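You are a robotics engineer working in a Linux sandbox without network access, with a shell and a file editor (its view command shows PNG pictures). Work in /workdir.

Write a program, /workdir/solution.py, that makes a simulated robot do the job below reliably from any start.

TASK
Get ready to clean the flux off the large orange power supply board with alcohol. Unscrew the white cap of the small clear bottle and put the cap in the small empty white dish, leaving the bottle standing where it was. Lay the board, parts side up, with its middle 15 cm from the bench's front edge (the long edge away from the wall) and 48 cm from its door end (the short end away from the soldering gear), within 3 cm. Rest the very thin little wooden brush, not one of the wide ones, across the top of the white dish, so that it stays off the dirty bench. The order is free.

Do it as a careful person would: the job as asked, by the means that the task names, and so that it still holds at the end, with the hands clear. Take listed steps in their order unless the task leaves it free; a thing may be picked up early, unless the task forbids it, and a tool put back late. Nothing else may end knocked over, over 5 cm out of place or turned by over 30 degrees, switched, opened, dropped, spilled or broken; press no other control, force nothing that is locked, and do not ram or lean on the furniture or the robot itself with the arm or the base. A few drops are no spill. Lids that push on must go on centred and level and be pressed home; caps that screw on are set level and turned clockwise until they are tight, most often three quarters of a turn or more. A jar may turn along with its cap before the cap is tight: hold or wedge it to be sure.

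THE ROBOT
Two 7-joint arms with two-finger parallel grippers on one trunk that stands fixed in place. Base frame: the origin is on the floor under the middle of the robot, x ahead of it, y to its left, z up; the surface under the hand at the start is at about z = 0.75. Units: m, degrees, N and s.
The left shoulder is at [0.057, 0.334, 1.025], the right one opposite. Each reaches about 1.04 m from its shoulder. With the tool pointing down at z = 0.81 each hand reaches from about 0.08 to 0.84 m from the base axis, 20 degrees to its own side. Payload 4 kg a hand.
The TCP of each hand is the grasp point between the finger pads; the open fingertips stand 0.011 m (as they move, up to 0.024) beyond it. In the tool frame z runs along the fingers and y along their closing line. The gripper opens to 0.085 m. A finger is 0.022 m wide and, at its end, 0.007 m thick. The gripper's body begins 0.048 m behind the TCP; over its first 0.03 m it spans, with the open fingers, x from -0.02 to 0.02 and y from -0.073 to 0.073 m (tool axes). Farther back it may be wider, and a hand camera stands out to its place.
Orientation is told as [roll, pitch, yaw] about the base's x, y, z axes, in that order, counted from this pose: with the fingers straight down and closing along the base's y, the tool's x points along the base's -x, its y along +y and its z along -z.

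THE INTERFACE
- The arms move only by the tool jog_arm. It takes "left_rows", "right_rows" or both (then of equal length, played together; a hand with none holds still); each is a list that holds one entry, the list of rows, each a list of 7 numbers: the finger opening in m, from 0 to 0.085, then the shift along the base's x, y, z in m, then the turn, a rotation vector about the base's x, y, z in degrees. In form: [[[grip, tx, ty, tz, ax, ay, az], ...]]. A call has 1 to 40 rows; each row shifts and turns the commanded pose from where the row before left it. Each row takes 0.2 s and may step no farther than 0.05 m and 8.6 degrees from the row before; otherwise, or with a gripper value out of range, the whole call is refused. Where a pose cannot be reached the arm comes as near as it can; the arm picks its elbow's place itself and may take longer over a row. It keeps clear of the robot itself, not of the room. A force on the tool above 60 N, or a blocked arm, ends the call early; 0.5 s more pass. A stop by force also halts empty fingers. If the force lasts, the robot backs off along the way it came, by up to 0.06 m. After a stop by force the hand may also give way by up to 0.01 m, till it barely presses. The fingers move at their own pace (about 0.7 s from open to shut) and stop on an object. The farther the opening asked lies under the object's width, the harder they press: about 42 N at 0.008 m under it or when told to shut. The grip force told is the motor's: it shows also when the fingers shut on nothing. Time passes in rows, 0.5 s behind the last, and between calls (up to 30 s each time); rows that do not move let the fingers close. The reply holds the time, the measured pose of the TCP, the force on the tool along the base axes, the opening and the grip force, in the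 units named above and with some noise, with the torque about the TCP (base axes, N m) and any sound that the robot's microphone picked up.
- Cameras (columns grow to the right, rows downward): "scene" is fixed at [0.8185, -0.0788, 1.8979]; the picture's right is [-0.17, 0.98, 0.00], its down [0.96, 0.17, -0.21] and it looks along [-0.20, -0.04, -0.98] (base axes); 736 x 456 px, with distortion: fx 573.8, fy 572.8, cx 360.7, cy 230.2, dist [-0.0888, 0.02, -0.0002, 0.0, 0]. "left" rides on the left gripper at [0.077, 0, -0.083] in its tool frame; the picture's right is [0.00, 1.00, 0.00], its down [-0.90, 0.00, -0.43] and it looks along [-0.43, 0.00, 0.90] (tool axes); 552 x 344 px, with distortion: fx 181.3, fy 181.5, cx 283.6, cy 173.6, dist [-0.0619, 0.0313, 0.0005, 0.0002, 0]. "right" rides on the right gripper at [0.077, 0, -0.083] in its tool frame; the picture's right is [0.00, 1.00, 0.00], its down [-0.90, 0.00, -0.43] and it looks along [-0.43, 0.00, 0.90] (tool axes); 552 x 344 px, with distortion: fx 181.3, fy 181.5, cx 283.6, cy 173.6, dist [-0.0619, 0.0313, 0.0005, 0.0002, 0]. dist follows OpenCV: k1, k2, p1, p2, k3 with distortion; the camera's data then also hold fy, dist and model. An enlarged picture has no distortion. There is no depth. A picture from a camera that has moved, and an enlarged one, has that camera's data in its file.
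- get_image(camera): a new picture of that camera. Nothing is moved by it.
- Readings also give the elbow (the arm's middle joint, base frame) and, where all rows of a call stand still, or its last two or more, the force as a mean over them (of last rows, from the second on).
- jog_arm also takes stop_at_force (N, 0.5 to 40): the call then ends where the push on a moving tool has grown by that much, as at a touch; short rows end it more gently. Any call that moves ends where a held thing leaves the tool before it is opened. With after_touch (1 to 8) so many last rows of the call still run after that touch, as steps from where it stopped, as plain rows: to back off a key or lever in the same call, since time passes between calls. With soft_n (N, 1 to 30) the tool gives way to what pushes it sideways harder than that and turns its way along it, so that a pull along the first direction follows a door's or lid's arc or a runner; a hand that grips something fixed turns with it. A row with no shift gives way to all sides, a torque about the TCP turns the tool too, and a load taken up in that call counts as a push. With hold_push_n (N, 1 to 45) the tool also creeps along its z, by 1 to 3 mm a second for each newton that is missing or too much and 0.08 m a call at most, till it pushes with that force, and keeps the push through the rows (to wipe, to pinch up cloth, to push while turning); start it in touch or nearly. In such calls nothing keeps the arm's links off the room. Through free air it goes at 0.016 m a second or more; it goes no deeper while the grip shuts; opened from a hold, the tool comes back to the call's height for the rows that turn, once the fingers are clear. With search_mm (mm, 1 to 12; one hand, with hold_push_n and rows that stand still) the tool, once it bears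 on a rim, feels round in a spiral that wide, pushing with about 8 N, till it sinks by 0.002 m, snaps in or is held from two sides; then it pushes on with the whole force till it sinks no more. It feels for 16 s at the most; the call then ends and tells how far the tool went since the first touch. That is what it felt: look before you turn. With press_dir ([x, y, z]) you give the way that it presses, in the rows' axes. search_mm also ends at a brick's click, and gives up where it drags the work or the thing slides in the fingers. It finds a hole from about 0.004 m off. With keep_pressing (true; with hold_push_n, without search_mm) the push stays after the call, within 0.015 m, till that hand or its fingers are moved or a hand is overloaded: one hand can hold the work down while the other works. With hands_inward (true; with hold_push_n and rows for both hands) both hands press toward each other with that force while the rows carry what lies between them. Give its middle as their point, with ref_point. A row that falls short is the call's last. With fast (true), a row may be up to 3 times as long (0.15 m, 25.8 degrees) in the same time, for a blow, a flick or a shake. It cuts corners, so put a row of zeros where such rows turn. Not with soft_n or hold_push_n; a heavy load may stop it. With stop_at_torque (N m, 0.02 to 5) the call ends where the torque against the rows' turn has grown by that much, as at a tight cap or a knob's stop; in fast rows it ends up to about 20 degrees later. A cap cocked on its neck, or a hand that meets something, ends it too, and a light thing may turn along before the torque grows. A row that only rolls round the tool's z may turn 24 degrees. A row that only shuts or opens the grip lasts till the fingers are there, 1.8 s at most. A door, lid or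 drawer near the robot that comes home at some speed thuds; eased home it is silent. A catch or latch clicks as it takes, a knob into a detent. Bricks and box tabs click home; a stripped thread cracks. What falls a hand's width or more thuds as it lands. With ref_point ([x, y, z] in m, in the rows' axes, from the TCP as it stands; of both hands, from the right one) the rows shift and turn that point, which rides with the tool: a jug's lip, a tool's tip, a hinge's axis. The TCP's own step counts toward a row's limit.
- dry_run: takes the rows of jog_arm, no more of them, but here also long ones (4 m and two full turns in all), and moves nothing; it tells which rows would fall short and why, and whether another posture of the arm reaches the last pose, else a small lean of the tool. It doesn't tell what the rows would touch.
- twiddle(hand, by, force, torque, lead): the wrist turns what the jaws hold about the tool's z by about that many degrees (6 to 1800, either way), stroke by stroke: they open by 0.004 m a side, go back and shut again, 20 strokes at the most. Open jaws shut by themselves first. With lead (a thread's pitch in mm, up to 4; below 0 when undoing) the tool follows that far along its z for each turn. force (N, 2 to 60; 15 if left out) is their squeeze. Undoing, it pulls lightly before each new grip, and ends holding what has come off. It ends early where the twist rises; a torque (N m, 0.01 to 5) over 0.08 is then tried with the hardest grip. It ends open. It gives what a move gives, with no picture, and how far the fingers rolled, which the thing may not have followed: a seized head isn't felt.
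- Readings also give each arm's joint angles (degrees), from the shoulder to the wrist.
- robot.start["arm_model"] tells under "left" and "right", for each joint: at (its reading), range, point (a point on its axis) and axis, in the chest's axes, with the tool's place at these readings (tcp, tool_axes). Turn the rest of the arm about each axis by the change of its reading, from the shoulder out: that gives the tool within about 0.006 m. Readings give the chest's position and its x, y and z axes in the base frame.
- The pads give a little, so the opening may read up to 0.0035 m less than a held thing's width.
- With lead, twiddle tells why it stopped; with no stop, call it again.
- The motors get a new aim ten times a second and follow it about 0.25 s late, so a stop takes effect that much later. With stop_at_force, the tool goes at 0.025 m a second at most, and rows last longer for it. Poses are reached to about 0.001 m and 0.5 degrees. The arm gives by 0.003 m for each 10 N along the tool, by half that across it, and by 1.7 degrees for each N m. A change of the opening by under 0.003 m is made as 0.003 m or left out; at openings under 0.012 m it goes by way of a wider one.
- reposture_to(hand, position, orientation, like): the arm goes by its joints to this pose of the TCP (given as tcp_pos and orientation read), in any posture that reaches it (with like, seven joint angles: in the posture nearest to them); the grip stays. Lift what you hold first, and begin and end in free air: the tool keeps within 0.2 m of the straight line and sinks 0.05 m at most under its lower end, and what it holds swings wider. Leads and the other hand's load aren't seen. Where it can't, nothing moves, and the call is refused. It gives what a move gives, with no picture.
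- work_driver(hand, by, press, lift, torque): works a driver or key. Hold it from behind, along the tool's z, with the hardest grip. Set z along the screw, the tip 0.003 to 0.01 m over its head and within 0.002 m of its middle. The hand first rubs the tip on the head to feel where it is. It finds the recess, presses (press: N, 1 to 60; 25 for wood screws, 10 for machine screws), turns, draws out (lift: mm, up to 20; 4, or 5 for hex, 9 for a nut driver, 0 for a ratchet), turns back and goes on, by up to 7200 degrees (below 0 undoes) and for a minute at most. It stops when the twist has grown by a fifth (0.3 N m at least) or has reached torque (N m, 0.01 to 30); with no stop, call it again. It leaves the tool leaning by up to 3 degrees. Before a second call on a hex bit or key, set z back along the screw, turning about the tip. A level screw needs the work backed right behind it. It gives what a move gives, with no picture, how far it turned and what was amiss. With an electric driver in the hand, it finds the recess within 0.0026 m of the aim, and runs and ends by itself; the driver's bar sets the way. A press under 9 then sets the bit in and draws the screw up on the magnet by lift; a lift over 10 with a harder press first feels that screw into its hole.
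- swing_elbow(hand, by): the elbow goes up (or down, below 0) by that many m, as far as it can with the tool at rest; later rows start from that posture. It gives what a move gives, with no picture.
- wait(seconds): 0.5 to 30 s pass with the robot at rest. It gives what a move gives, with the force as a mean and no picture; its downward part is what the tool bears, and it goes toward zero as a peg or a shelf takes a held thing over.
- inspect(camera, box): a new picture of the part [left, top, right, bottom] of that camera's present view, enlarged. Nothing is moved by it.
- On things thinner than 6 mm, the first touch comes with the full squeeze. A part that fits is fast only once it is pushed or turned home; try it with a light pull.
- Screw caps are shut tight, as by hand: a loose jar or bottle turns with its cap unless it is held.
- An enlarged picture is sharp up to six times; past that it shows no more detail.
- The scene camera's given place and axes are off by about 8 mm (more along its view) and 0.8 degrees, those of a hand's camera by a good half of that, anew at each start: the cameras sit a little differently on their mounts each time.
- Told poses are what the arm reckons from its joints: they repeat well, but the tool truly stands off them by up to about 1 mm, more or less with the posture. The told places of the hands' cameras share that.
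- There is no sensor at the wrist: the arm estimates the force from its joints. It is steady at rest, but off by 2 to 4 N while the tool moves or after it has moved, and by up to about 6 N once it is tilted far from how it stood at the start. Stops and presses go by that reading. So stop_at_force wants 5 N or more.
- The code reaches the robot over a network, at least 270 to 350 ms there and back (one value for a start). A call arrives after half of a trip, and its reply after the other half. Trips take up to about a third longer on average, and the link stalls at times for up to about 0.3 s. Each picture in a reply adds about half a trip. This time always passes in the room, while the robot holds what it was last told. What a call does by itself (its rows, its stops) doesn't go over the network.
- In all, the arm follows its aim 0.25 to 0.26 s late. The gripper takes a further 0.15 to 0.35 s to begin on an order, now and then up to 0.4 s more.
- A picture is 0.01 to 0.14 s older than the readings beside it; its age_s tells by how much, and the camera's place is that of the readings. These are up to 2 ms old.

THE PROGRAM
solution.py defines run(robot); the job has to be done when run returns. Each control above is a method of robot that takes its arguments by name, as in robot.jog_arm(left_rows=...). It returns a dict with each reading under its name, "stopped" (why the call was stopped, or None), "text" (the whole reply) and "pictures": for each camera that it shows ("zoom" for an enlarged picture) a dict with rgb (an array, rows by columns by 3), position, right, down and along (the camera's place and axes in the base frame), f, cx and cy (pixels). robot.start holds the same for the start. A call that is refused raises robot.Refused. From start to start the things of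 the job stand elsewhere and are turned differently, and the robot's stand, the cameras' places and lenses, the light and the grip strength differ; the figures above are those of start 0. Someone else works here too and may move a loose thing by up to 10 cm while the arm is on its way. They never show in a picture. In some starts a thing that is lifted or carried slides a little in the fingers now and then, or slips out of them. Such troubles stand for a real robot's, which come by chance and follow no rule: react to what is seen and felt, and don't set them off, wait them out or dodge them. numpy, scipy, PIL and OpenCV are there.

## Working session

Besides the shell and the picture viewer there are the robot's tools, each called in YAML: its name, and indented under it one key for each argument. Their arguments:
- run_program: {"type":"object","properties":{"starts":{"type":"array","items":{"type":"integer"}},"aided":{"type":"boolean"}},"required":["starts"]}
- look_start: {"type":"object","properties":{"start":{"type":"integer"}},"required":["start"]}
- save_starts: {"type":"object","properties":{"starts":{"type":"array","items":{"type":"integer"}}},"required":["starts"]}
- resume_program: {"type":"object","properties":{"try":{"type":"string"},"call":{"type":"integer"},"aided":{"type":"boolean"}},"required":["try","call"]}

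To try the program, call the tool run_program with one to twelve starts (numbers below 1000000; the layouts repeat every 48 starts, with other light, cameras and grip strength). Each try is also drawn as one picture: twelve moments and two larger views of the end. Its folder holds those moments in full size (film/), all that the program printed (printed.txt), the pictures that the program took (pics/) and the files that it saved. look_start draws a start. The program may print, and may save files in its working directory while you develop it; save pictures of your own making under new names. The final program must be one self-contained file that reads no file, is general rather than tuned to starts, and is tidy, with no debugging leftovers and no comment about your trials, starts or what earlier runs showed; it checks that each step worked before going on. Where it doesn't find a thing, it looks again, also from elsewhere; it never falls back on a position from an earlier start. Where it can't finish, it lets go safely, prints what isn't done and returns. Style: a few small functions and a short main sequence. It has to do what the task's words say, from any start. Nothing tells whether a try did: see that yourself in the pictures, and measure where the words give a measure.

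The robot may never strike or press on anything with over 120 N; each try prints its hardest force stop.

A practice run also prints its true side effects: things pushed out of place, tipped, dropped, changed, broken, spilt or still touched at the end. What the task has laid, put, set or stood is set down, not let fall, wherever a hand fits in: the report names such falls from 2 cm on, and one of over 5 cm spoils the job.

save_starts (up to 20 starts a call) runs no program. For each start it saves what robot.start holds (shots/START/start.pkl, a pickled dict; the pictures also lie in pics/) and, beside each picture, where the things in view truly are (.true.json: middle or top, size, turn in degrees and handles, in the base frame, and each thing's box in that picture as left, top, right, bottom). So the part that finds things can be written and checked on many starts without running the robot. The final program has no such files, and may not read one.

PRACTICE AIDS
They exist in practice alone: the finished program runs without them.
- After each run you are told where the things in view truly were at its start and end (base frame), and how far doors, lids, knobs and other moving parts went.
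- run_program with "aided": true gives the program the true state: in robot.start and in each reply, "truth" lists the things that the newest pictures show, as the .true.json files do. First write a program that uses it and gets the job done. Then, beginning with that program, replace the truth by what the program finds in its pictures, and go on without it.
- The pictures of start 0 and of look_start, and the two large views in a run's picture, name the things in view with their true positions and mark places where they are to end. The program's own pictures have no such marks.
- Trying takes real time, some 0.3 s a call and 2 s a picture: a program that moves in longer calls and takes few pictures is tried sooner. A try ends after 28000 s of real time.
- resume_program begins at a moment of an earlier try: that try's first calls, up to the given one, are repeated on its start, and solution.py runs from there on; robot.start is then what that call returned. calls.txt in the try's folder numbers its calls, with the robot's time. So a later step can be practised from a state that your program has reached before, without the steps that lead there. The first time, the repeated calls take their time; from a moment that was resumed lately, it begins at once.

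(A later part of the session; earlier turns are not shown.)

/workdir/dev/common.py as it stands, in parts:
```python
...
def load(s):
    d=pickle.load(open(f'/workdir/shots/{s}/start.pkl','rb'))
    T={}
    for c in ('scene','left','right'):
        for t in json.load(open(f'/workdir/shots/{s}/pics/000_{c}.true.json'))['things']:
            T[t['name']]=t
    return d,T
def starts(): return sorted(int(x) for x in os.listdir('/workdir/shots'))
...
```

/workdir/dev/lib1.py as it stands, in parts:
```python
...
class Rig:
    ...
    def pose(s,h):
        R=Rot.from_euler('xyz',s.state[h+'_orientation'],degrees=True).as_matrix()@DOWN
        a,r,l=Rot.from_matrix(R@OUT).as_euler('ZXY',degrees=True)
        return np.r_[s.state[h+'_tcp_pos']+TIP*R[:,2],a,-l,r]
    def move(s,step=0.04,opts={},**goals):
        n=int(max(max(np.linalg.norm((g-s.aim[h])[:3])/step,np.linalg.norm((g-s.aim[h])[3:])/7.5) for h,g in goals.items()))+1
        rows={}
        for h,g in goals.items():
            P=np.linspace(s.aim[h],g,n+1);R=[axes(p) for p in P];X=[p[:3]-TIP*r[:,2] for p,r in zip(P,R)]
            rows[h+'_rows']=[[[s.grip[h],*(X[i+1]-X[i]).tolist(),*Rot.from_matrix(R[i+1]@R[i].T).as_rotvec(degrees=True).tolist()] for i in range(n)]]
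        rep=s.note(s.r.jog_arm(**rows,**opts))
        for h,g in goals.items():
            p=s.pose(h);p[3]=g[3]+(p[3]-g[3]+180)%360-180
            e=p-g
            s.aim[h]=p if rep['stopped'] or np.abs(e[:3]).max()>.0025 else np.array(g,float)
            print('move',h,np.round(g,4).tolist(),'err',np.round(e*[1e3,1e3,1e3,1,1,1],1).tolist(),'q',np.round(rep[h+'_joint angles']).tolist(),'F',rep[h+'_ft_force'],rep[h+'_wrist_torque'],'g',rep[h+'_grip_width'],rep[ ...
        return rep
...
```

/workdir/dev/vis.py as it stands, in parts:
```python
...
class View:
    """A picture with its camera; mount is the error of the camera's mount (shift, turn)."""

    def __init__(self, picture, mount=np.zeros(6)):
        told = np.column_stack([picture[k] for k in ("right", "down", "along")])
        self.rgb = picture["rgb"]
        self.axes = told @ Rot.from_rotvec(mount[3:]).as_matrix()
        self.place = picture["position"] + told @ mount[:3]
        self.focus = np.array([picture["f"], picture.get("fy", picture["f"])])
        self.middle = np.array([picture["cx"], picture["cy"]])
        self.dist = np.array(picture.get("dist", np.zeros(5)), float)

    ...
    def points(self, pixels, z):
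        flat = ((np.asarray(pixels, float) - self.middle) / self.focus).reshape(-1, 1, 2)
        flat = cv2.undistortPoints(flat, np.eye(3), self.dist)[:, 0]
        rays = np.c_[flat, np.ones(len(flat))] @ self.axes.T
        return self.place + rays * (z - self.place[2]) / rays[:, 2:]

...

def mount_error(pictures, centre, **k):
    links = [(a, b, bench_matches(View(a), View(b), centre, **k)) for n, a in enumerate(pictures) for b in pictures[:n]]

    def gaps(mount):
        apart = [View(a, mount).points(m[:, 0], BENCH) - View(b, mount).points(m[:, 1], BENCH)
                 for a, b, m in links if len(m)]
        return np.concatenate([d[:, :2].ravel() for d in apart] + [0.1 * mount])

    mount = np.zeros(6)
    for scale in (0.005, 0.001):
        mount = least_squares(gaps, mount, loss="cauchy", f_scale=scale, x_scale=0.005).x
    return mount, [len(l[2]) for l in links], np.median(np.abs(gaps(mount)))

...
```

```bash
mkdir -p /workdir/dev && cd /workdir/dev && cat > main.py <<'EOF'
"""Uncaps the bottle, rests the fine brush across the dish and lays the power supply board ready.

A pose is [x, y, z, heading, lean]: the place of the fingertips, the direction in which the hand's
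camera stands out, and the angle by which the fingers lean that way from straight down.
"""
from collections import namedtuple
from itertools import product

import cv2
import numpy as np
from numpy.linalg import norm
from scipy.optimize import least_squares
from scipy.spatial.transform import Rotation

BENCH = 0.75
RIM = BENCH + 0.02          # top of the dish
NECK = BENCH + 0.053        # lower edge of the cap on its bottle
FREE_AIR = BENCH + 0.14
TIP = 0.024                 # from the TCP to the fingertips
WRIST = 0.334               # from the wrist's centre to the fingertips
WIDE = 0.085

Shape = namedtuple("Shape", "size symmetry cell least parts")
Thing = namedtuple("Thing", "xy yaw foot score")


class Setback(Exception):
    """A step did not go as planned."""


# ---------------------------------------------------------------- geometry

def unit(degrees):
    return np.stack([np.cos(np.radians(degrees)), np.sin(np.radians(degrees))], -1)


def wrapped(degrees, period=360):
    return (degrees + period / 2) % period - period / 2


def turned(points, degrees):
    return np.asarray(points) @ [unit(degrees), unit(degrees + 90)]


def rounded(length, width, radius):
    around = unit(np.arange(2.5, 360, 5))
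    return radius * around + np.sign(around) * (np.array([length, width]) / 2 - radius)


def rod(*sections):
    return np.vstack([sections, np.multiply(sections[::-1], [1, -1])])


def axes(pose):
    return Rotation.from_euler("ZY", [pose[3], -pose[4]], degrees=True).as_matrix() * [1, -1, -1]


def backed(pose, distance):
    return pose - distance * np.r_[axes(pose)[:, 2], 0, 0]


def raised(pose, z):
    return np.r_[pose[:2], max(pose[2], z), pose[3:]]


def pinch(xy, z, heading, lean):
    """The pose whose fingertips meet over xy with their lowest corner at z."""
    shift = 0.011 * np.sin(np.radians(lean))
    return np.r_[xy + shift * unit(heading), z + shift, wrapped(heading), lean]


# A part is (tint, height above the thing's foot, outline).
SHAPES = {
    "cap": Shape((0.018, 0.018, 0.01), 1, 0.001, 0.5, [("white", 0.01, rounded(0.018, 0.018, 0.009))]),
    "dish": Shape((0.06, 0.06, 0.02), 90, 0.0015, 0.5, [("white", 0.02, rounded(0.06, 0.06, 0.013))]),
    "brush": Shape((0.11, 0.005, 0.005), 360, 0.001, 0.4, [
        ("tan", 0.003, rod((-0.0465, 0.0013), (-0.025, 0.0022), (-0.003, 0.0027), (0.015, 0.0025))),
        ("white", 0.003, rod((0.015, 0.0021), (0.043, 0.0016)))]),
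    "board": Shape((0.134, 0.074, 0.024), 360, 0.002, 0.4, [
        ("green", 0.021, rounded(0.02, 0.013, 0.002) + [0.0113, 0.0036]),
        ("tan", 0.003, rounded(0.133, 0.074, 0))]),
    "bottle": Shape((0.029, 0.029, 0.063), 1, 0.001, 0.5, []),
}
TRANSFORMER = np.array([0.0113, 0.0036])


# ---------------------------------------------------------------- seeing

class View:
    """A picture with its camera; mount is the error of the camera's mount (shift, turn)."""

    def __init__(self, picture, mount=np.zeros(6)):
        told = np.column_stack([picture[k] for k in ("right", "down", "along")])
        self.rgb = picture["rgb"].astype(np.float32)
        self.axes = told @ Rotation.from_rotvec(mount[3:]).as_matrix()
        self.place = picture["position"] + told @ mount[:3]
        self.focus = np.array([picture["f"], picture.get("fy", picture["f"])])
        self.middle = np.array([picture["cx"], picture["cy"]])
        self.dist = np.array(picture.get("dist", np.zeros(5)), float)

    def pixels(self, points):
        seen = (np.asarray(points) - self.place) @ self.axes
        x, y = np.moveaxis(seen[..., :2] / np.maximum(seen[..., 2:], 1e-3), -1, 0)
        k1, k2, p1, p2, k3 = self.dist
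        r = x * x + y * y
        bend = 1 + r * (k1 + r * (k2 + r * k3)) + 2 * p1 * y + 2 * p2 * x
        return np.stack([x * bend + p2 * r, y * bend + p1 * r], -1) * self.focus + self.middle

    def bench_points(self, pixels):
        flat = ((pixels - self.middle) / self.focus).reshape(-1, 1, 2)
        flat = cv2.undistortPoints(flat, np.eye(3), self.dist)[:, 0]
        rays = np.c_[flat, np.ones(len(flat))] @ self.axes.T
        return self.place[:2] + rays[:, :2] * (BENCH - self.place[2]) / rays[:, 2:]

    def from_above(self, corner, cells, cell, z):
        """A square map of the plane at height z, with rows along x, and which cells are in view."""
        x, y = np.meshgrid(*(c + cell * np.arange(cells) for c in corner), indexing="ij")
        grid = self.pixels(np.stack([x, y, np.full_like(x, z)], -1)).clip(-1e4, 1e4).astype(np.float32)
        inside = ((grid >= 1) & (grid <= np.array(self.rgb.shape[1::-1]) - 2)).all(-1)
        return cv2.remap(self.rgb, grid, None, cv2.INTER_LINEAR, borderMode=cv2.BORDER_REPLICATE), inside


def blur(image, sigma):
    return cv2.GaussianBlur(image, (0, 0), sigma)


def slopes(image):
    return np.dstack(np.gradient(image)).astype(np.float32)


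def bench_matches(views, centre, cell=0.001, patch=25, reach=50):
    """Pairs of pixels at which two views show the same spot of the bench's mottled top."""
    corner, maps, pairs = centre - 250 * cell, [], []
    for view in views:
        rgb, inside = view.from_above(corner, 500, cell, BENCH)
        grey = np.log(rgb.mean(-1) + 10)
        maps.append(np.tanh(8 * (blur(grey, 1.5) - blur(grey, 8))) * inside)
    for i, j in product(range(reach, 500 - reach, patch), repeat=2):
        part = maps[0][i - patch:i + patch, j - patch:j + patch]
        fit = cv2.matchTemplate(maps[1][i - reach:i + reach, j - reach:j + reach], part, cv2.TM_CCOEFF_NORMED)
        if part.all() and fit.max() > 0.7:
            cells = np.array([i, j]) + [(0, 0), np.add(np.unravel_index(fit.argmax(), fit.shape), patch - reach)]
            pairs.append([view.pixels([*(corner + cell * at), BENCH]) for view, at in zip(views, cells)])
    return np.array(pairs)


def mount_error(pictures, centre):
    """The error of a camera's mount that makes its pictures of the bench agree."""
    links = [(a, b, bench_matches([View(a), View(b)], centre)) for n, a in enumerate(pictures) for b in pictures[:n]]

    def gaps(mount):
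        apart = [View(a, mount).bench_points(pairs[:, 0]) - View(b, mount).bench_points(pairs[:, 1])
                 for a, b, pairs in links if len(pairs)]
        return np.concatenate(apart + [0.1 * mount], axis=None)

    mount = np.zeros(6)
    for scale in (0.005, 0.001):
        mount = least_squares(gaps, mount, loss="cauchy", f_scale=scale, x_scale=0.005).x
    return mount


def tints(rgb):
    r, g, b = np.moveaxis(rgb, -1, 0)
    total = r + g + b + 40
    return {"white": np.log(total / np.percentile(total, 25)),
            "tan": ((r + g) / 2 - b - 2 * np.maximum(g - r, 0)) / total / 0.13,
            "green": (g - np.maximum(r, b)) / total / 0.25}


def find(view, name, foot, centre, reach):
    return None


def bench_corner(views):
    return None


# ---------------------------------------------------------------- the hands

class Hand:
    def __init__(self, robot, name):
        self.robot, self.name = robot, name
        self.side = 1 if name == "left" else -1
        self.shoulder = np.array([0.06, 0.33 * self.side, 1.025])
        self.reply = robot.start
        self.opening = WIDE
        self.load = np.empty((0, 3))
        self.mount = np.zeros(6)
        camera, (tcp, frame) = robot.start["pictures"][name], self.tool()
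        self.lens = View({**camera, "position": (camera["position"] - tcp) @ frame,
                          **{k: camera[k] @ frame for k in ("right", "down", "along")}})

    def reading(self, key):
        return np.array(self.reply[f"{self.name}_{key}"])

    def tool(self):
        turn = Rotation.from_euler("xyz", self.reading("orientation"), degrees=True)
        return self.reading("tcp_pos"), turn.as_matrix() * [-1, 1, -1]

    def pose(self):
        tcp, frame = self.tool()
        heading, _, lean = Rotation.from_matrix(frame * [1, -1, -1]).as_euler("ZXY", degrees=True)
        return np.r_[tcp + TIP * frame[:, 2], heading, -lean]

    def bearing(self, point):
        return np.degrees(np.arctan2(*(point[:2] - self.shoulder[:2])[::-1]))

    def jog(self, goal, step=0.03, **options):
        """Go straight toward a pose; tell by how much it was missed."""
        start = self.pose()
        count = min(int(max(norm((goal - start)[:3]) / step, norm((goal - start)[3:]) / 7)) + 1, 40)
        path = [self.tool()] + [(backed(p, TIP)[:3], axes(p)) for p in np.linspace(start, goal, count + 1)[1:]]
        rows = [np.r_[self.opening, b - a, Rotation.from_matrix(to @ since.T).as_rotvec(degrees=True)].tolist()
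                for (a, since), (b, to) in zip(path, path[1:])]
        self.reply = self.robot.jog_arm(**{f"{self.name}_rows": [rows]}, **options)
        return norm((self.pose() - goal)[:3])

    def move(self, goal, step=0.03):
        if self.jog(goal, step) > 0.01:
            raise Setback(f"the {self.name} hand did not get where it was sent")

    def feel(self, goal, slack=0.004):
        """Go slowly toward a pose and stop at a touch, which may come up to slack before it."""
        if all(self.jog(goal, 0.003, stop_at_force=force) > slack for force in (6, 8)):
            raise Setback(f"the {self.name} hand met something too early")

    def travel(self, goal):
        """Go through free air to a pose, ending with the elbow up and the wrist unwound."""
        self.reply = self.robot.reposture_to(
            hand=self.name, position=backed(goal, TIP)[:3].tolist(),
            orientation=Rotation.from_matrix(axes(goal) * [-1, 1, -1]).as_euler("xyz", degrees=True).tolist(),
            like=[-float(self.bearing(backed(goal, WRIST))), 45, 0, 80, 0, 20, 0])

    def park(self):
        self.travel(np.array([0.52, 0.55 * self.side, BENCH + 0.3, 0, 10]))

    def jaws(self, opening):
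        self.opening = opening
        self.reply = self.robot.jog_arm(**{f"{self.name}_rows": [[[opening, 0, 0, 0, 0, 0, 0]] * 2]})

    def view(self, xy, z, half):
        """An enlarged picture of a level square."""
        tcp, frame = self.tool()
        corners = self.lens.pixels((np.c_[xy + rounded(2 * half, 2 * half, 0), np.full(72, z)] - tcp) @ frame)
        size = np.array(self.lens.rgb.shape[1::-1])
        box = np.r_[corners.min(0).clip(0, size - 40), corners.max(0).clip(40, size)].astype(int)
        return View(self.robot.inspect(camera=self.name, box=box.tolist())["pictures"]["zoom"], self.mount)

    def calibrate(self):
        """Look at the bench from several sides to learn how the camera sits; give back the views."""
        centre, pictures = np.array([0.63, 0.19 * self.side - 0.03]), []
        for heading, lean, distance in ((90, 0, 0.14), (0, 0, 0.14), (-90, 0, 0.14), (-25, 45, 0.17), (0, 12, 0.3)):
            (self.move if pictures else self.travel)(backed(pinch(centre, BENCH, heading * self.side, lean), distance))
            pictures.append(self.robot.get_image(camera=self.name)["pictures"][self.name])
        self.mount = mount_error(pictures, centre)
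        return [View(picture, self.mount) for picture in pictures]


# ---------------------------------------------------------------- planning

def hull(opening):
    """Points on the outside of the hand, in tool axes from the fingertips."""
    rings = []
    for back in np.arange(0, 0.2, 0.01):
        thick = np.interp(back, [0.03, 0.045], [0.011, 0.02])
        broad = min(opening / 2 + np.interp(back, [0, 0.025, 0.051, 0.088], [0.007, 0.014, 0.032, 0.06]), 0.072)
        ring = [(x * thick, y * broad) for x, y in product((-1, 0, 1), np.linspace(-1, 1, 7)) if back < 0.105]
        ring += [np.interp(back, [0.1, 0.15], [0.038, 0.048]) * unit(a) for a in range(0, 360, 30) if back > 0.085]
        rings += [(*point, -back) for point in ring]
    return np.array(rings)


def clearance(points, things):
    """The least distance of the points from the boxes around the things."""
    least = 1.0
    for name, thing in things.items():
        length, width, height = SHAPES[name].size
        outside = np.c_[abs(turned(points[:, :2] - thing.xy, -thing.yaw)) - [length / 2, width / 2],
                        points[:, 2] - thing.foot - height]
        least = min(least, (norm(outside.clip(0), axis=1) + outside.max(1).clip(None, 0)).min())
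    return least


def strain(hand, pose, body, things, margin=0.012):
    """A cost that grows as a pose nears the arm's limits or brings the body's points close to things."""
    stretch = norm(backed(pose, WRIST)[:3] - hand.shoulder)
    swing = abs(wrapped(pose[3] - hand.bearing(pose)))
    room = clearance(pose[:3] + body @ axes(pose).T, things)
    return ((max(stretch - 0.71, 0.34 - stretch, 0) / 0.003) ** 2 + (swing / 70) ** 4
            + 60 * max(1 - room / margin, 0) ** 2)


def easiest(hand, xy, z, headings, leans, opening, things):
    """The cost and pose of the best way to pinch at a place; headings maps each one to its own cost."""
    body = np.vstack([hull(opening), hand.load])
    poses = [(cost + lean / 10, pinch(xy, z, heading, lean)) for heading, cost in headings.items() for lean in leans]
    return min(((cost + max(strain(hand, backed(pose, d), body, things) for d in (0, 0.04)), pose)
                for cost, pose in poses), key=lambda option: option[0])


def fan(yaw, period, play):
    """Headings along a thing's axes, and at a cost up to play degrees off them."""
    return {yaw + turn + off: (off / 8) ** 2 for turn in range(0, 360, period) for off in range(-play, play + 1, 6)}


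def without(things, *names):
    return {name: thing for name, thing in things.items() if name not in names}


def carry(hand, goal, things):
    """Take the load to just above the goal, low over the bench and around what stands in the way."""
    body, routes = np.vstack([hull(hand.reading("grip_width")), hand.load]), []
    for z, cost in ((goal[2], 0), (goal[2] + 0.045, 30)):
        start, end = raised(hand.pose(), z), raised(goal, z)
        for aside in product(np.arange(-0.16, 0.17, 0.04), repeat=2):
            via = np.r_[(start + end)[:2] / 2 + aside, z, (start + end)[3:] / 2]
            path = np.vstack([np.linspace(start, via, 12), np.linspace(via, end, 12)])
            length = norm(np.diff(path[:, :3], axis=0), axis=1).sum()
            routes.append((cost + 50 * length + sum(strain(hand, p, body, things, 0.02) for p in path) / 5, start, via, end))
    for pose in (*min(routes, key=lambda route: route[0])[1:], goal):
        if norm(pose - hand.pose()) > 0.5 or norm((pose - hand.pose())[:3]) > 0.003:
            hand.move(pose, 0.02)


def run(robot):
    pass
EOF
python -c "import main"; python - <<'EOF'
import pickle
d=pickle.load(open('/workdir/shots/0/start.pkl','rb'))
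m=d['arm_model']['left'];print(m['range']);print({k:(type(v),getattr(v,'shape',None)) for k,v in d['pictures']['left'].items()})
EOF
```

```text
[[-175.0, 175.0], [-126.0, 126.0], [-175.0, 175.0], [2.0, 145.0], [-175.0, 175.0], [-117.0, 117.0], [-175.0, 175.0]]
{'position': (<class 'numpy.ndarray'>, (3,)), 'right': (<class 'numpy.ndarray'>, (3,)), 'down': (<class 'numpy.ndarray'>, (3,)), 'along': (<class 'numpy.ndarray'>, (3,)), 'f': (<class 'float'>, None), 'cx': (<class 'float'>, None), 'cy': (<class 'float'>, None), 'fy': (<class 'float'>, None), 'dist': (<class 'numpy.ndarray'>, (5,)), 'model': (<class 'str'>, None), 'age_s': (<class 'float'>, None), 'rgb': (<class 'numpy.ndarray'>, (344, 552, 3))}
```

```bash
cd /workdir/dev && python - <<'EOF'
s=open('main.py').read()
s=s[:s.index('def run(robot):')]+'''# ---------------------------------------------------------------- the job

class Job:
    def __init__(self, robot):
        self.robot = robot
        self.left, self.right = self.hands = Hand(robot, "left"), Hand(robot, "right")
        self.things = {}
        self.goal = None
        self.cap_in_dish = False

    def get_bearings(self):
        views = []
        for hand in self.hands:
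            hand.park()
        for hand in self.hands:
            views += hand.calibrate()
            hand.park()
        self.goal = bench_corner(views) + [0.15, -0.48]

    def survey(self, shift):
        """Look over the whole work area and note where the things are."""
        views = []
        for hand in self.hands:
            for x, lean in ((0.6, 12), (0.86, 30)):
                centre = np.array([x, 0.07 + 0.17 * hand.side + shift])
                hand.move(backed(pinch(centre, BENCH, 0, lean), 0.3), 0.045)
                views.append((hand.view(centre, BENCH, 0.2), centre))
            hand.park()
        for name, foot in (("cap", NECK), ("dish", BENCH), ("brush", BENCH), ("board", BENCH)):
            best = max((find(view, name, foot, centre, 0.27) for view, centre in views), key=lambda thing: thing.score)
            self.things.pop(name, None)
            if best.score > SHAPES[name].least:
                self.things[name] = best

    def look(self, hand, name):
        """Find a thing again from close by, widening the look if it is no longer where it was."""
        known = self.things[name]
        for reach in (0.02, 0.13):
            view = hand.view(known.xy, known.foot, reach + SHAPES[name].size[0] / 2)
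            seen = find(view, name, known.foot, known.xy, reach)
            if seen.score > SHAPES[name].least:
                self.things[name] = seen
                return seen
        raise Setback(f"the {name} is not where it was seen before")

    def line_up(self, hand, name, pose, opening):
        """Come to just short of a pose at a thing; give back that pose as corrected by close looks."""
        planned = self.things[name]
        hand.travel(raised(backed(pose, 0.1), FREE_AIR))
        for _ in range(2):
            seen = self.look(hand, name)
            turn = wrapped(seen.yaw - planned.yaw, SHAPES[name].symmetry)
            if norm(seen.xy - planned.xy) > 0.015 or abs(turn) > 10:
                raise Setback(f"the {name} has moved")
            aim = pose + [*(seen.xy - planned.xy), 0, turn, 0]
            hand.opening = opening
            hand.move(backed(aim, 0.04))
        return aim

    def grasp(self, hand, pose, squeeze, widths):
        hand.feel(pose)
        hand.jaws(squeeze)
        if not widths[0] < hand.reading("grip_width") < widths[1]:
            raise Setback(f"the {hand.name} hand did not get a proper hold")

    def release(self, hand, gap):
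        hand.jaws(float(hand.reading("grip_width")) + gap)
        hand.load = np.empty((0, 3))
        hand.move(backed(hand.pose(), 0.045), 0.01)
        hand.move(raised(hand.pose(), FREE_AIR))
        hand.opening = WIDE

    def to_dish(self, hand, z, leans, play):
        """Bring the load over the dish, following it if it is moved, and lower it to height z."""
        for _ in range(4):
            dish = self.things["dish"]
            _, pose = easiest(hand, dish.xy, z, fan(dish.yaw, 90, play), leans, 0.02, without(self.things, "dish"))
            carry(hand, raised(pose, RIM + 0.015 + pose[2] - z), self.things)
            shift = self.look(hand, "dish").xy - dish.xy
            if norm(shift) < 0.015:
                pose[:2] += shift
                hand.move(raised(pose, hand.pose()[2]))
                return hand.feel(pose)
        raise Setback("the dish keeps moving")

    def uncap(self):
        holder, turner = self.right, self.left
        _, hold = easiest(holder, self.things["cap"].xy, BENCH + 0.012, {h: ((h - 60) / 20) ** 2 for h in range(0, 95, 5)},
                          [75], 0.05, without(self.things, "cap", "bottle"))
        self.grasp(holder, self.line_up(holder, "cap", hold, 0.05), 0.02, (0.025, 0.032))
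        grip = pinch(self.things["cap"].xy, NECK + 0.002, hold[3] - 55, 0)
        grip = self.line_up(turner, "cap", grip, 0.03)
        self.things["bottle"] = self.things.pop("cap")._replace(foot=BENCH)
        turner.feel(grip)
        turner.reply = self.robot.twiddle(hand=turner.name, by=-900, force=25, torque=1.0, lead=-2)
        if "come off" not in turner.reply["text"]:
            raise Setback("the cap did not come off")
        turner.opening = 0.012
        turner.move(raised(turner.pose(), NECK + 0.022), 0.005)
        self.release(holder, 0.02)
        holder.park()
        self.to_dish(turner, BENCH + 0.005, range(0, 65, 5), 42)
        self.release(turner, 0.006)
        self.cap_in_dish = True
        turner.jaws(WIDE)
        self.look(turner, "dish")
        turner.view(self.things["bottle"].xy, NECK, 0.05)

    def plan(self, name, pick, place, opening):
        """The hand and pose with which to pick a thing up so that it can be laid down at the same lean."""
        options = []
        for hand, lean in product(self.hands, range(0, 70, 5)):
            here, pose = easiest(hand, *pick, [lean], opening, without(self.things, name))
            there, _ = easiest(hand, *place, [lean], opening, without(self.things, name, "dish"))
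            options.append((here + there, hand, pose))
        return min(options, key=lambda option: option[0])[1:]

    def lift(self, hand, name):
        thing = self.things.pop(name)
        outline = thing.xy + turned(np.array(list(product(np.linspace(-0.5, 0.5, 7), repeat=2))) * SHAPES[name].size[:2], thing.yaw)
        hand.load = (np.c_[outline, np.full(49, thing.foot)] - hand.pose()[:3]) @ hand.tool()[1]

    def rest_brush(self):
        brush, dish = self.things["brush"], self.things["dish"]
        hand, pose = self.plan("brush", (brush.xy, BENCH, fan(brush.yaw, 180, 18)), (dish.xy, RIM, fan(dish.yaw, 90, 24)), 0.018)
        self.grasp(hand, self.line_up(hand, "brush", pose, 0.018), 0, (0.002, 0.008))
        self.lift(hand, "brush")
        self.to_dish(hand, RIM, [pose[4]], 24)
        self.release(hand, 0.008)
        hand.jaws(WIDE)
        self.things["brush"] = self.things["dish"]._replace(foot=RIM)
        self.look(hand, "brush")

    def lay_board(self):
        board = self.things["board"]
        handle, across = turned(TRANSFORMER, board.yaw), {wrapped(board.yaw + 90, 180): 0}
        hand, pose = self.plan("board", (board.xy + handle, BENCH + 0.011, across), (self.goal + handle, BENCH + 0.011, across), 0.04)
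        self.grasp(hand, self.line_up(hand, "board", pose, 0.04), 0.02, (0.027, 0.034))
        goal = hand.pose() + [*(self.goal - self.things["board"].xy), -0.002, 0, 0]
        self.lift(hand, "board")
        carry(hand, goal + [0, 0, 0.032, 0, 0], self.things)
        hand.feel(goal, 0.01)
        self.release(hand, 0.01)


def run(robot):
    job = Job(robot)
    job.get_bearings()
    for step in (job.uncap, job.rest_brush, job.lay_board):
        for attempt in range(2):
            try:
                job.survey(0)
                if job.cap_in_dish:
                    job.things.pop("cap", None)
                step()
                break
            except Setback as trouble:
                print(trouble)
                for hand in job.hands:
                    if hand.pose()[2] < FREE_AIR:
                        job.release(hand, 0.01 if hand.reading("grip_width") < 0.07 else -0.002)
            finally:
                for hand in job.hands:
                    hand.park()
    job.survey(0)
'''
open('main.py','w').write(s)
EOF
cat > spy.py <<'EOF'


# ================= development harness =================
import pickle as _pk, time as _time, traceback as _tb
_run, _find, _corner = run, find, bench_corner
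_N = {'cap': 'lid', 'dish': 'cleaning dish', 'brush': 'fine flux brush', 'board': 'power supply board', 'bottle': 'small clear bottle'}
def _true(T, name):
    t = T.get(_N[name])
    if t is None: return None
    off = {'board': (0, 0.010), 'brush': (-0.005, 0)}.get(name, (0, 0))
    return Thing(np.array(t['centre'][:2]) + turned(off, t['yaw']), t['yaw'], t['foot_top_z'][0], 1.0)
class _Spy:
    def __init__(s, r):
        s._r = r; s.start = r.start; s.Refused = r.Refused; s.T = {}; s.f = open('log.txt', 'w'); s.n = 0; s.pics = []; s.finds = []
        for t in r.start.get('truth') or []: s.T[t['name']] = t
    def w(s, *a): print(*a, file=s.f, flush=True)
    def __getattr__(s, k):
        def call(**a):
            s.n += 1
            h = a.get('hand') or a.get('camera') or ('left' if 'left_rows' in a else 'right')
            try: rep = getattr(s._r, k)(**a)
            except Exception as e:
                s.w(s.n, k, h, 'REFUSED', e, {x: y for x, y in a.items() if 'rows' not in x}); raise
            for t in rep.get('truth') or []: s.T[t['name']] = t
            if 'left_tcp_pos' in rep:
                R = Rotation.from_euler('xyz', rep[h + '_orientation'], degrees=True).as_matrix() * [-1, 1, -1]
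                e = Rotation.from_matrix(R * [1, -1, -1]).as_euler('ZXY', degrees=True)
                rows = a.get(h + '_rows')
                s.w(s.n, k[:4], h[0], 't%.0f' % rep['time'], np.round(rep[h + '_tcp_pos'] + TIP * R[:, 2], 4).tolist(), 'h%.1f l%.1f r%.1f' % (e[0], -e[2], e[1]),
                    'q', ' '.join('%d' % q for q in rep[h + '_joint angles']), 'F', ' '.join('%.0f' % q for q in rep[h + '_ft_force']), 'g%.4f/%.0f' % (rep[h + '_grip_width'], rep[h + '_gripper_force']),
                    ('n%d' % len(rows[0]) if rows else ''), ('sf' if 'stop_at_force' in a else ''))
                for l in rep['text'].split('\n'):
                    if not l.startswith(('time', 'left_', 'right_', 'chest', 'taken')) and 'joints allow' not in l: s.w('    >>', l[:200])
            for c, p in (rep.get('pictures') or {}).items():
                s.pics.append(dict(n=s.n, cam=h, kind=k, pic={**p, 'rgb': cv2.imencode('.png', p['rgb'])[1]}, T={t['name']: t for t in rep.get('truth') or []}))
            return rep
        return call
def find(view, name, foot, centre, reach):
    t0 = _time.process_time()
    t = _true(_S.T, name) if name in _N else None
    if USE_TRUTH:
        f = t._replace(foot=foot) if t is not None and abs(t.xy - centre).max() < reach else Thing(centre, 0, foot, 0)
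    else:
        f = _find(view, name, foot, centre, reach)
        _S.w('   find', name, 'pic', view.n, 'foot %.3f reach %.2f' % (foot, reach), np.round(f.xy, 4), 'yaw %.1f score %.2f' % (f.yaw, f.score),
             '' if t is None else 'err %s %.1f' % (np.round((f.xy - t.xy) * 1e3, 1), wrapped(f.yaw - t.yaw, SHAPES[name].symmetry)), 'cpu %.1f' % (_time.process_time() - t0))
    _S.finds.append(dict(n=view.n, mount=view.mount, name=name, foot=foot, centre=centre, reach=reach, got=tuple(f)))
    return f
_init = View.__init__
def _vinit(self, picture, mount=np.zeros(6)):
    _init(self, picture, mount); self.n = _S.n; self.mount = mount
View.__init__ = _vinit
def bench_corner(views):
    _S.mounts = {'left': views[0].mount, 'right': views[-1].mount}
    if USE_TRUTH: return np.array(_S.T['small clear bottle']['centre'][:2]) + [-0.16, 0.3]
    c = _corner(views); _S.w('corner', c); return c
def print(*a, **k):
    import builtins
    builtins.print(*a, **k)
    if not k: _S.w('PRINT', *a)
def run(robot):
    global _S
    _S = _Spy(robot); _S.mounts = None
    try: _run(_S)
    except Exception: print(_tb.format_exc()[-600:])
    finally: _pk.dump(dict(pics=_S.pics, finds=_S.finds, mounts=_S.mounts), open('log.pkl', 'wb'))
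EOF
cat > build.sh <<'EOF'
#!/bin/bash
# build.sh truth|spy|final
cd /workdir/dev
if [ "$1" = final ]; then cp main.py ../solution.py
else (cat main.py spy.py; [ "$1" = truth ] && echo "USE_TRUTH = True" || echo "USE_TRUTH = False"; [ -n "$2" ] && cat $2) > ../solution.py; fi
cd .. && python -c "import solution" && rm -rf __pycache__
EOF
chmod +x build.sh && ./build.sh truth && cat > p1.py <<'EOF'
from common import *
from main import *
import time
N = {'cap': 'lid', 'dish': 'cleaning dish', 'brush': 'fine flux brush', 'board': 'power supply board', 'bottle': 'small clear bottle'}
def true(T, name):
    t = T.get(N[name])
    off = {'board': (0, 0.010), 'brush': (-0.005, 0)}.get(name, (0, 0))
    return Thing(np.array(t['centre'][:2]) + turned(off, t['yaw']), t['yaw'], t['foot_top_z'][0], 1.0)
class R: pass
def info(h,p,w,th):
    return '%s h%4d l%2d st%.3f c%3d'%(h.name[0],p[3],p[4],norm(backed(p,WRIST)[:3]-h.shoulder),min(99,1e3*clearance(p[:3]+hull(w)@axes(p).T,th)))
if __name__=='__main__':
  for s in starts():
    d,T=load(s);r=R();r.start=d;j=Job(r);t0=time.time()
    try: th=j.things={n:true(T,n) for n in ('dish','brush','board','bottle')}
    except Exception as e: print(s,'missing');continue
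    c,hold=easiest(j.right,th['bottle'].xy,BENCH+.012,{h:((h-60)/20)**2 for h in range(0,95,5)},[75],.05,without(th,'bottle'))
    dish,brush,board=th['dish'],th['brush'],th['board']
    c,cp=easiest(j.left,dish.xy,BENCH+.005,fan(dish.yaw,90,42),range(0,65,5),.02,without(th,'dish'))
    h,p=j.plan("brush", (brush.xy, BENCH, fan(brush.yaw, 180, 18)), (dish.xy, RIM, fan(dish.yaw, 90, 24)), 0.018)
    c,p2=easiest(h,dish.xy,RIM,fan(dish.yaw,90,24),[p[4]],.02,without(th,'dish','brush'))
    handle, across = turned(TRANSFORMER, board.yaw), {wrapped(board.yaw + 90, 180): 0}
    h3,p3=j.plan("board", (board.xy + handle, BENCH + 0.011, across), (th['bottle'].xy+[-.01,-.18] + handle, BENCH + 0.011, across), 0.04)
    print(s,'|',info(j.right,hold,.05,without(th,'bottle')),'|',info(j.left,cp,.025,without(th,'dish')),'|',info(h,p,.018,without(th,'brush')),'tw%3d'%wrapped(p[3]-brush.yaw,180),info(h,p2,.015,without(th,'brush','dish')),'|',info(h3,p3,.04,without(th,'board','brush')),'%.1f'%(time.time()-t0))
EOF
python p1.py
```

```text
0 | r h  60 l75 st0.448 c 31 | l h   2 l 0 st0.547 c 11 | l h   2 l 0 st0.497 c 24 tw  0 l h   2 l 0 st0.549 c 33 | l h   0 l15 st0.704 c 99 2.1
1 | r h  60 l75 st0.523 c 13 | l h -31 l15 st0.698 c 25 | l h -53 l15 st0.563 c 21 tw  0 l h -31 l15 st0.700 c 35 | l h   0 l55 st0.704 c 50 1.9
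2 | r h  60 l75 st0.468 c 99 | l h  30 l 0 st0.612 c 92 | r h -62 l15 st0.665 c 99 tw  0 r h  30 l15 st0.696 c 91 | r h   0 l35 st0.696 c 94 2.0
3 | r h  60 l75 st0.523 c 41 | l h  -5 l 0 st0.682 c 99 | l h  -5 l 0 st0.627 c 23 tw  0 l h  -5 l 0 st0.684 c 99 | l h   0 l45 st0.694 c 93 2.0
4 | r h  60 l75 st0.515 c 99 | l h -43 l60 st0.709 c 48 | l h -79 l60 st0.700 c 99 tw  6 l h -43 l60 st0.707 c 55 | r h   0 l25 st0.706 c 71 2.0
5 | r h  60 l75 st0.523 c 23 | l h   1 l 5 st0.703 c 81 | l h -31 l 5 st0.569 c 66 tw  0 l h   1 l 5 st0.705 c 91 | r h   0 l35 st0.699 c 99 2.1
6 | r h  70 l75 st0.484 c 11 | l h -47 l60 st0.712 c 99 | l h -90 l60 st0.537 c 53 tw  0 l h -47 l60 st0.711 c 99 | r h   0 l10 st0.707 c 99 2.1
7 | r h  60 l75 st0.468 c 85 | l h -30 l 5 st0.699 c 74 | l h -78 l 5 st0.689 c 73 tw  0 l h -30 l 5 st0.700 c 99 | l h   0 l35 st0.710 c 99 2.1
8 | r h  60 l75 st0.477 c 48 | l h   3 l 0 st0.577 c 74 | l h  19 l 0 st0.588 c 10 tw  0 l h   3 l 0 st0.579 c 99 | l h   0 l30 st0.703 c 99 2.1
9 | r h  60 l75 st0.523 c 21 | l h -58 l 0 st0.649 c 44 | l h -99 l 0 st0.579 c 57 tw  0 l h -58 l 0 st0.650 c 45 | l h   0 l40 st0.697 c 67 2.1
10 | r h  60 l75 st0.468 c 65 | l h -49 l 0 st0.540 c 90 | l h  34 l 0 st0.705 c 71 tw  0 l h -49 l 0 st0.542 c 96 | l h   0 l30 st0.711 c 99 2.0
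11 | r h  60 l75 st0.477 c 64 | l h   3 l 0 st0.602 c 48 | l h -45 l 5 st0.704 c 20 tw  0 l h   3 l 5 st0.577 c 60 | r h   0 l30 st0.698 c 99 2.2
12 | r h  75 l75 st0.584 c 11 | l h  27 l30 st0.709 c 68 | l h  13 l30 st0.597 c 73 tw  0 l h  27 l30 st0.709 c 77 | r h   0 l30 st0.711 c 91 2.0
13 | r h  60 l75 st0.468 c 99 | l h  22 l 0 st0.701 c 84 | l h -13 l 0 st0.697 c 47 tw  0 l h  22 l 0 st0.703 c 99 | r h   0 l15 st0.693 c 99 2.1
14 | r h  35 l75 st0.424 c 11 | l h -31 l 0 st0.677 c 33 | l h  63 l 0 st0.691 c 16 tw -6 l h -31 l 0 st0.678 c 86 | l h   0 l30 st0.698 c 93 2.1
15 | r h  60 l75 st0.423 c 99 | l h  23 l 0 st0.602 c 87 | l h -31 l 0 st0.485 c 65 tw  0 l h  23 l 0 st0.604 c 99 | r h   0 l10 st0.710 c 99 2.1
16 | r h  60 l75 st0.468 c 72 | l h  -4 l 0 st0.673 c 70 | l h-102 l 0 st0.559 c 62 tw  0 l h  -4 l 0 st0.674 c 82 | r h   0 l25 st0.711 c 99 2.2
17 | r h  60 l75 st0.468 c 99 | l h -42 l35 st0.711 c 56 | l h -24 l35 st0.369 c 99 tw  0 l h -42 l35 st0.711 c 60 | r h   0 l20 st0.707 c 71 2.2
18 | r h  60 l75 st0.468 c 12 | l h  -4 l35 st0.691 c 77 | r h  51 l60 st0.504 c 12 tw  6 r h   8 l60 st0.708 c 60 | r h   0 l20 st0.710 c 99 2.1
19 | r h  60 l75 st0.432 c 36 | l h -12 l 0 st0.661 c 99 | l h -28 l15 st0.490 c 11 tw -6 l h -12 l15 st0.579 c 99 | l h   0 l35 st0.705 c 99 2.0
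20 | r h  85 l75 st0.639 c -3 | l h  12 l 0 st0.646 c 13 | l h -67 l 0 st0.589 c 40 tw  0 l h  12 l 0 st0.648 c 30 | l h   0 l35 st0.710 c 72 2.0
21 | r h  90 l75 st0.617 c  8 | l h   7 l 0 st0.580 c 45 | l h  22 l 0 st0.594 c 48 tw  0 l h   7 l 0 st0.582 c 47 | l h   0 l30 st0.712 c 99 2.0
22 | r h  60 l75 st0.491 c 65 | l h   8 l 0 st0.497 c 53 | l h  70 l 0 st0.567 c 33 tw  0 l h   8 l 0 st0.499 c 84 | l h   0 l30 st0.710 c 99 2.0
23 | r h  60 l75 st0.536 c 56 | l h -46 l55 st0.704 c 47 | l h -16 l45 st0.382 c 60 tw  0 l h -40 l45 st0.709 c 52 | l h   0 l50 st0.704 c 49 2.1
24 | r h  60 l75 st0.477 c 80 | l h -28 l35 st0.706 c 37 | l h -77 l35 st0.460 c 99 tw  0 l h -28 l35 st0.706 c 45 | r h   0 l20 st0.687 c 67 2.0
25 | r h  30 l75 st0.453 c 11 | l h -14 l 0 st0.612 c 99 | l h  62 l10 st0.604 c 10 tw-12 l h -14 l10 st0.561 c 99 | l h   0 l35 st0.705 c 99 2.1
26 | r h  60 l75 st0.491 c 15 | l h -28 l 0 st0.619 c 21 | l h -88 l 0 st0.556 c 21 tw  0 l h -28 l 0 st0.620 c 33 | l h   0 l25 st0.703 c 99 2.3
27 | r h  60 l75 st0.477 c 79 | l h   2 l30 st0.710 c 79 | l h -45 l30 st0.574 c 53 tw  0 l h   2 l30 st0.711 c 79 | r h   0 l45 st0.707 c 54 2.2
28 | r h  60 l75 st0.523 c 11 | l h  32 l10 st0.704 c 91 | l h -83 l10 st0.607 c 10 tw  6 l h  32 l10 st0.705 c 96 | r h   0 l55 st0.712 c 79 2.1
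29 | r h  60 l75 st0.432 c 80 | l h -34 l 0 st0.466 c 72 | l h  27 l 0 st0.592 c 70 tw  0 l h -34 l 0 st0.468 c 99 | r h   0 l10 st0.700 c 99 2.7
30 | r h  75 l75 st0.489 c 11 | l h -61 l 0 st0.603 c 43 | r h  80 l40 st0.471 c  9 tw-12 r h  29 l40 st0.497 c 12 | r h   0 l15 st0.710 c 99 2.9
31 | r h  60 l75 st0.448 c 47 | l h -16 l 5 st0.681 c 75 | l h -27 l 5 st0.501 c 35 tw  0 l h -16 l 5 st0.683 c 81 | r h   0 l10 st0.705 c 93 2.4
32 | r h  60 l75 st0.491 c 20 | l h -49 l 0 st0.678 c 90 | l h -64 l 0 st0.589 c 81 tw  0 l h -49 l 0 st0.679 c 99 | l h   0 l35 st0.697 c 99 1.8
33 | r h  60 l75 st0.491 c 14 | l h   1 l 0 st0.660 c 45 | l h   7 l 0 st0.531 c 68 tw  0 l h   1 l 0 st0.662 c 57 | l h   0 l25 st0.704 c 99 1.8
34 | r h  60 l75 st0.536 c 99 | l h -23 l 5 st0.706 c 97 | l h  -1 l 5 st0.539 c 79 tw  0 l h -23 l 5 st0.707 c 99 | l h   0 l45 st0.694 c 80 1.9
35 | r h  60 l75 st0.491 c 84 | l h  -6 l 0 st0.644 c 70 | l h  36 l 0 st0.675 c 41 tw  0 l h  -6 l 0 st0.646 c 99 | l h   0 l25 st0.702 c 99 2.7
36 | r h  75 l75 st0.541 c 11 | l h -49 l35 st0.699 c 85 | l h   4 l35 st0.498 c 83 tw  0 l h -49 l35 st0.700 c 89 | r h   0 l30 st0.691 c 90 2.6
37 | r h  60 l75 st0.515 c 24 | l h  -3 l40 st0.691 c 18 | r h  58 l55 st0.599 c 12 tw 12 r h   3 l55 st0.708 c 21 | r h   0 l40 st0.705 c 40 2.2
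```

run_program:
  starts: [1,4]
  aided: true

```text
start 1: the program ran to its end; ended at 332 s after 132 calls; force stops 0; side effects: none; picture: runs/007_start1/film.png
truly, at the start (base frame, m): small clear bottle middle [0.7, 0.05, 0.78], turned -90.0 degrees; cleaning dish middle [0.799, 0.089, 0.76], turned 59.0 degrees; power supply board middle [0.964, 0.002, 0.761], turned 90.0 degrees; workbench front top [0.67, -0.17, 0.75], turned -90.0 degrees; fine flux brush middle [0.625, 0.029, 0.753], turned -53.0 degrees; lid middle [0.7, 0.05, 0.808], turned -90.0 degrees
truly, at the end (base frame, m): small clear bottle middle [0.699, 0.05, 0.78], turned -89.0 degrees; cleaning dish middle [0.799, 0.089, 0.76], turned 59.0 degrees; power supply board middle [0.7, -0.13, 0.761], turned 90.0 degrees; workbench front top [0.67, -0.17, 0.75], turned -90.0 degrees; fine flux brush middle [0.803, 0.086, 0.773], turned -31.0 degrees
truly, parts that move: narrow ribbon cable turns from -12 (shut) to 80 (open) degrees: 2 at the start, 2 to 2 on the way, 2 at the end; tweezers leg turns from 0 (shut) to 4 (open) degrees: -0 at the start, -0 to -0 on the way, -0 at the end; wide ribbon cable turns from -12 (shut) to 80 (open) degrees: -0 at the start, -0 to -0 on the way, -0 at the end; volume shaft turns from 0 (shut) to 270 (open) degrees: 0 at the start, 0 to 0 on the way, 0 at the end

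start 4: the program ran to its end; ended at 41 s after 13 calls; force stops 0; side effects: none; picture: runs/007_start4/film.png
truly, at the start (base frame, m): small clear bottle middle [0.7, 0.0, 0.78], turned -90.0 degrees; cleaning dish middle [0.945, -0.036, 0.76], turned -139.0 degrees; power supply board middle [0.894, -0.171, 0.761], turned 90.0 degrees; workbench front top [0.67, -0.22, 0.75], turned -90.0 degrees; fine flux brush middle [0.794, 0.189, 0.753], turned 95.0 degrees; lid middle [0.7, 0.0, 0.808], turned -90.0 degrees
truly, at the end (base frame, m): small clear bottle middle [0.7, 0.0, 0.78], turned -90.0 degrees; cleaning dish middle [0.945, -0.036, 0.76], turned -139.0 degrees; power supply board middle [0.894, -0.171, 0.761], turned 90.0 degrees; workbench front top [0.67, -0.22, 0.75], turned -90.0 degrees; fine flux brush middle [0.794, 0.189, 0.753], turned 95.0 degrees; lid middle [0.7, 0.0, 0.808], turned -90.0 degrees
truly, parts that move: narrow ribbon cable turns from -12 (shut) to 80 (open) degrees: 2 at the start, 2 to 2 on the way, 2 at the end
^^^^^^^^^^^^^^^^^^^^^^^^^^^^^^^^^^^^^^^^^^^^^^^^^^^^^^^^^^^^^^^^^^^^^^^^^^^^^^^^^^^^^^^^
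        like=[-float(self.bearing(backed(goal, WRIST))), 45, 0, 80, 0, 20, 0])
        ^^^^^^^^^^^^^^^^^^^^^^^^^^^^^^^^^^^^^^^^^^^^^^^^^^^^^^^^^^^^^^^^^^^^^^
  File "solution.py", line 510, in call
    try: rep = getattr(s._r, k)(**a)
               ~~~~~~~~~~~~~~~~^^^^^
           ~~~~~~~~~~~~^^
Refused: it found no way there; nothing moved
```

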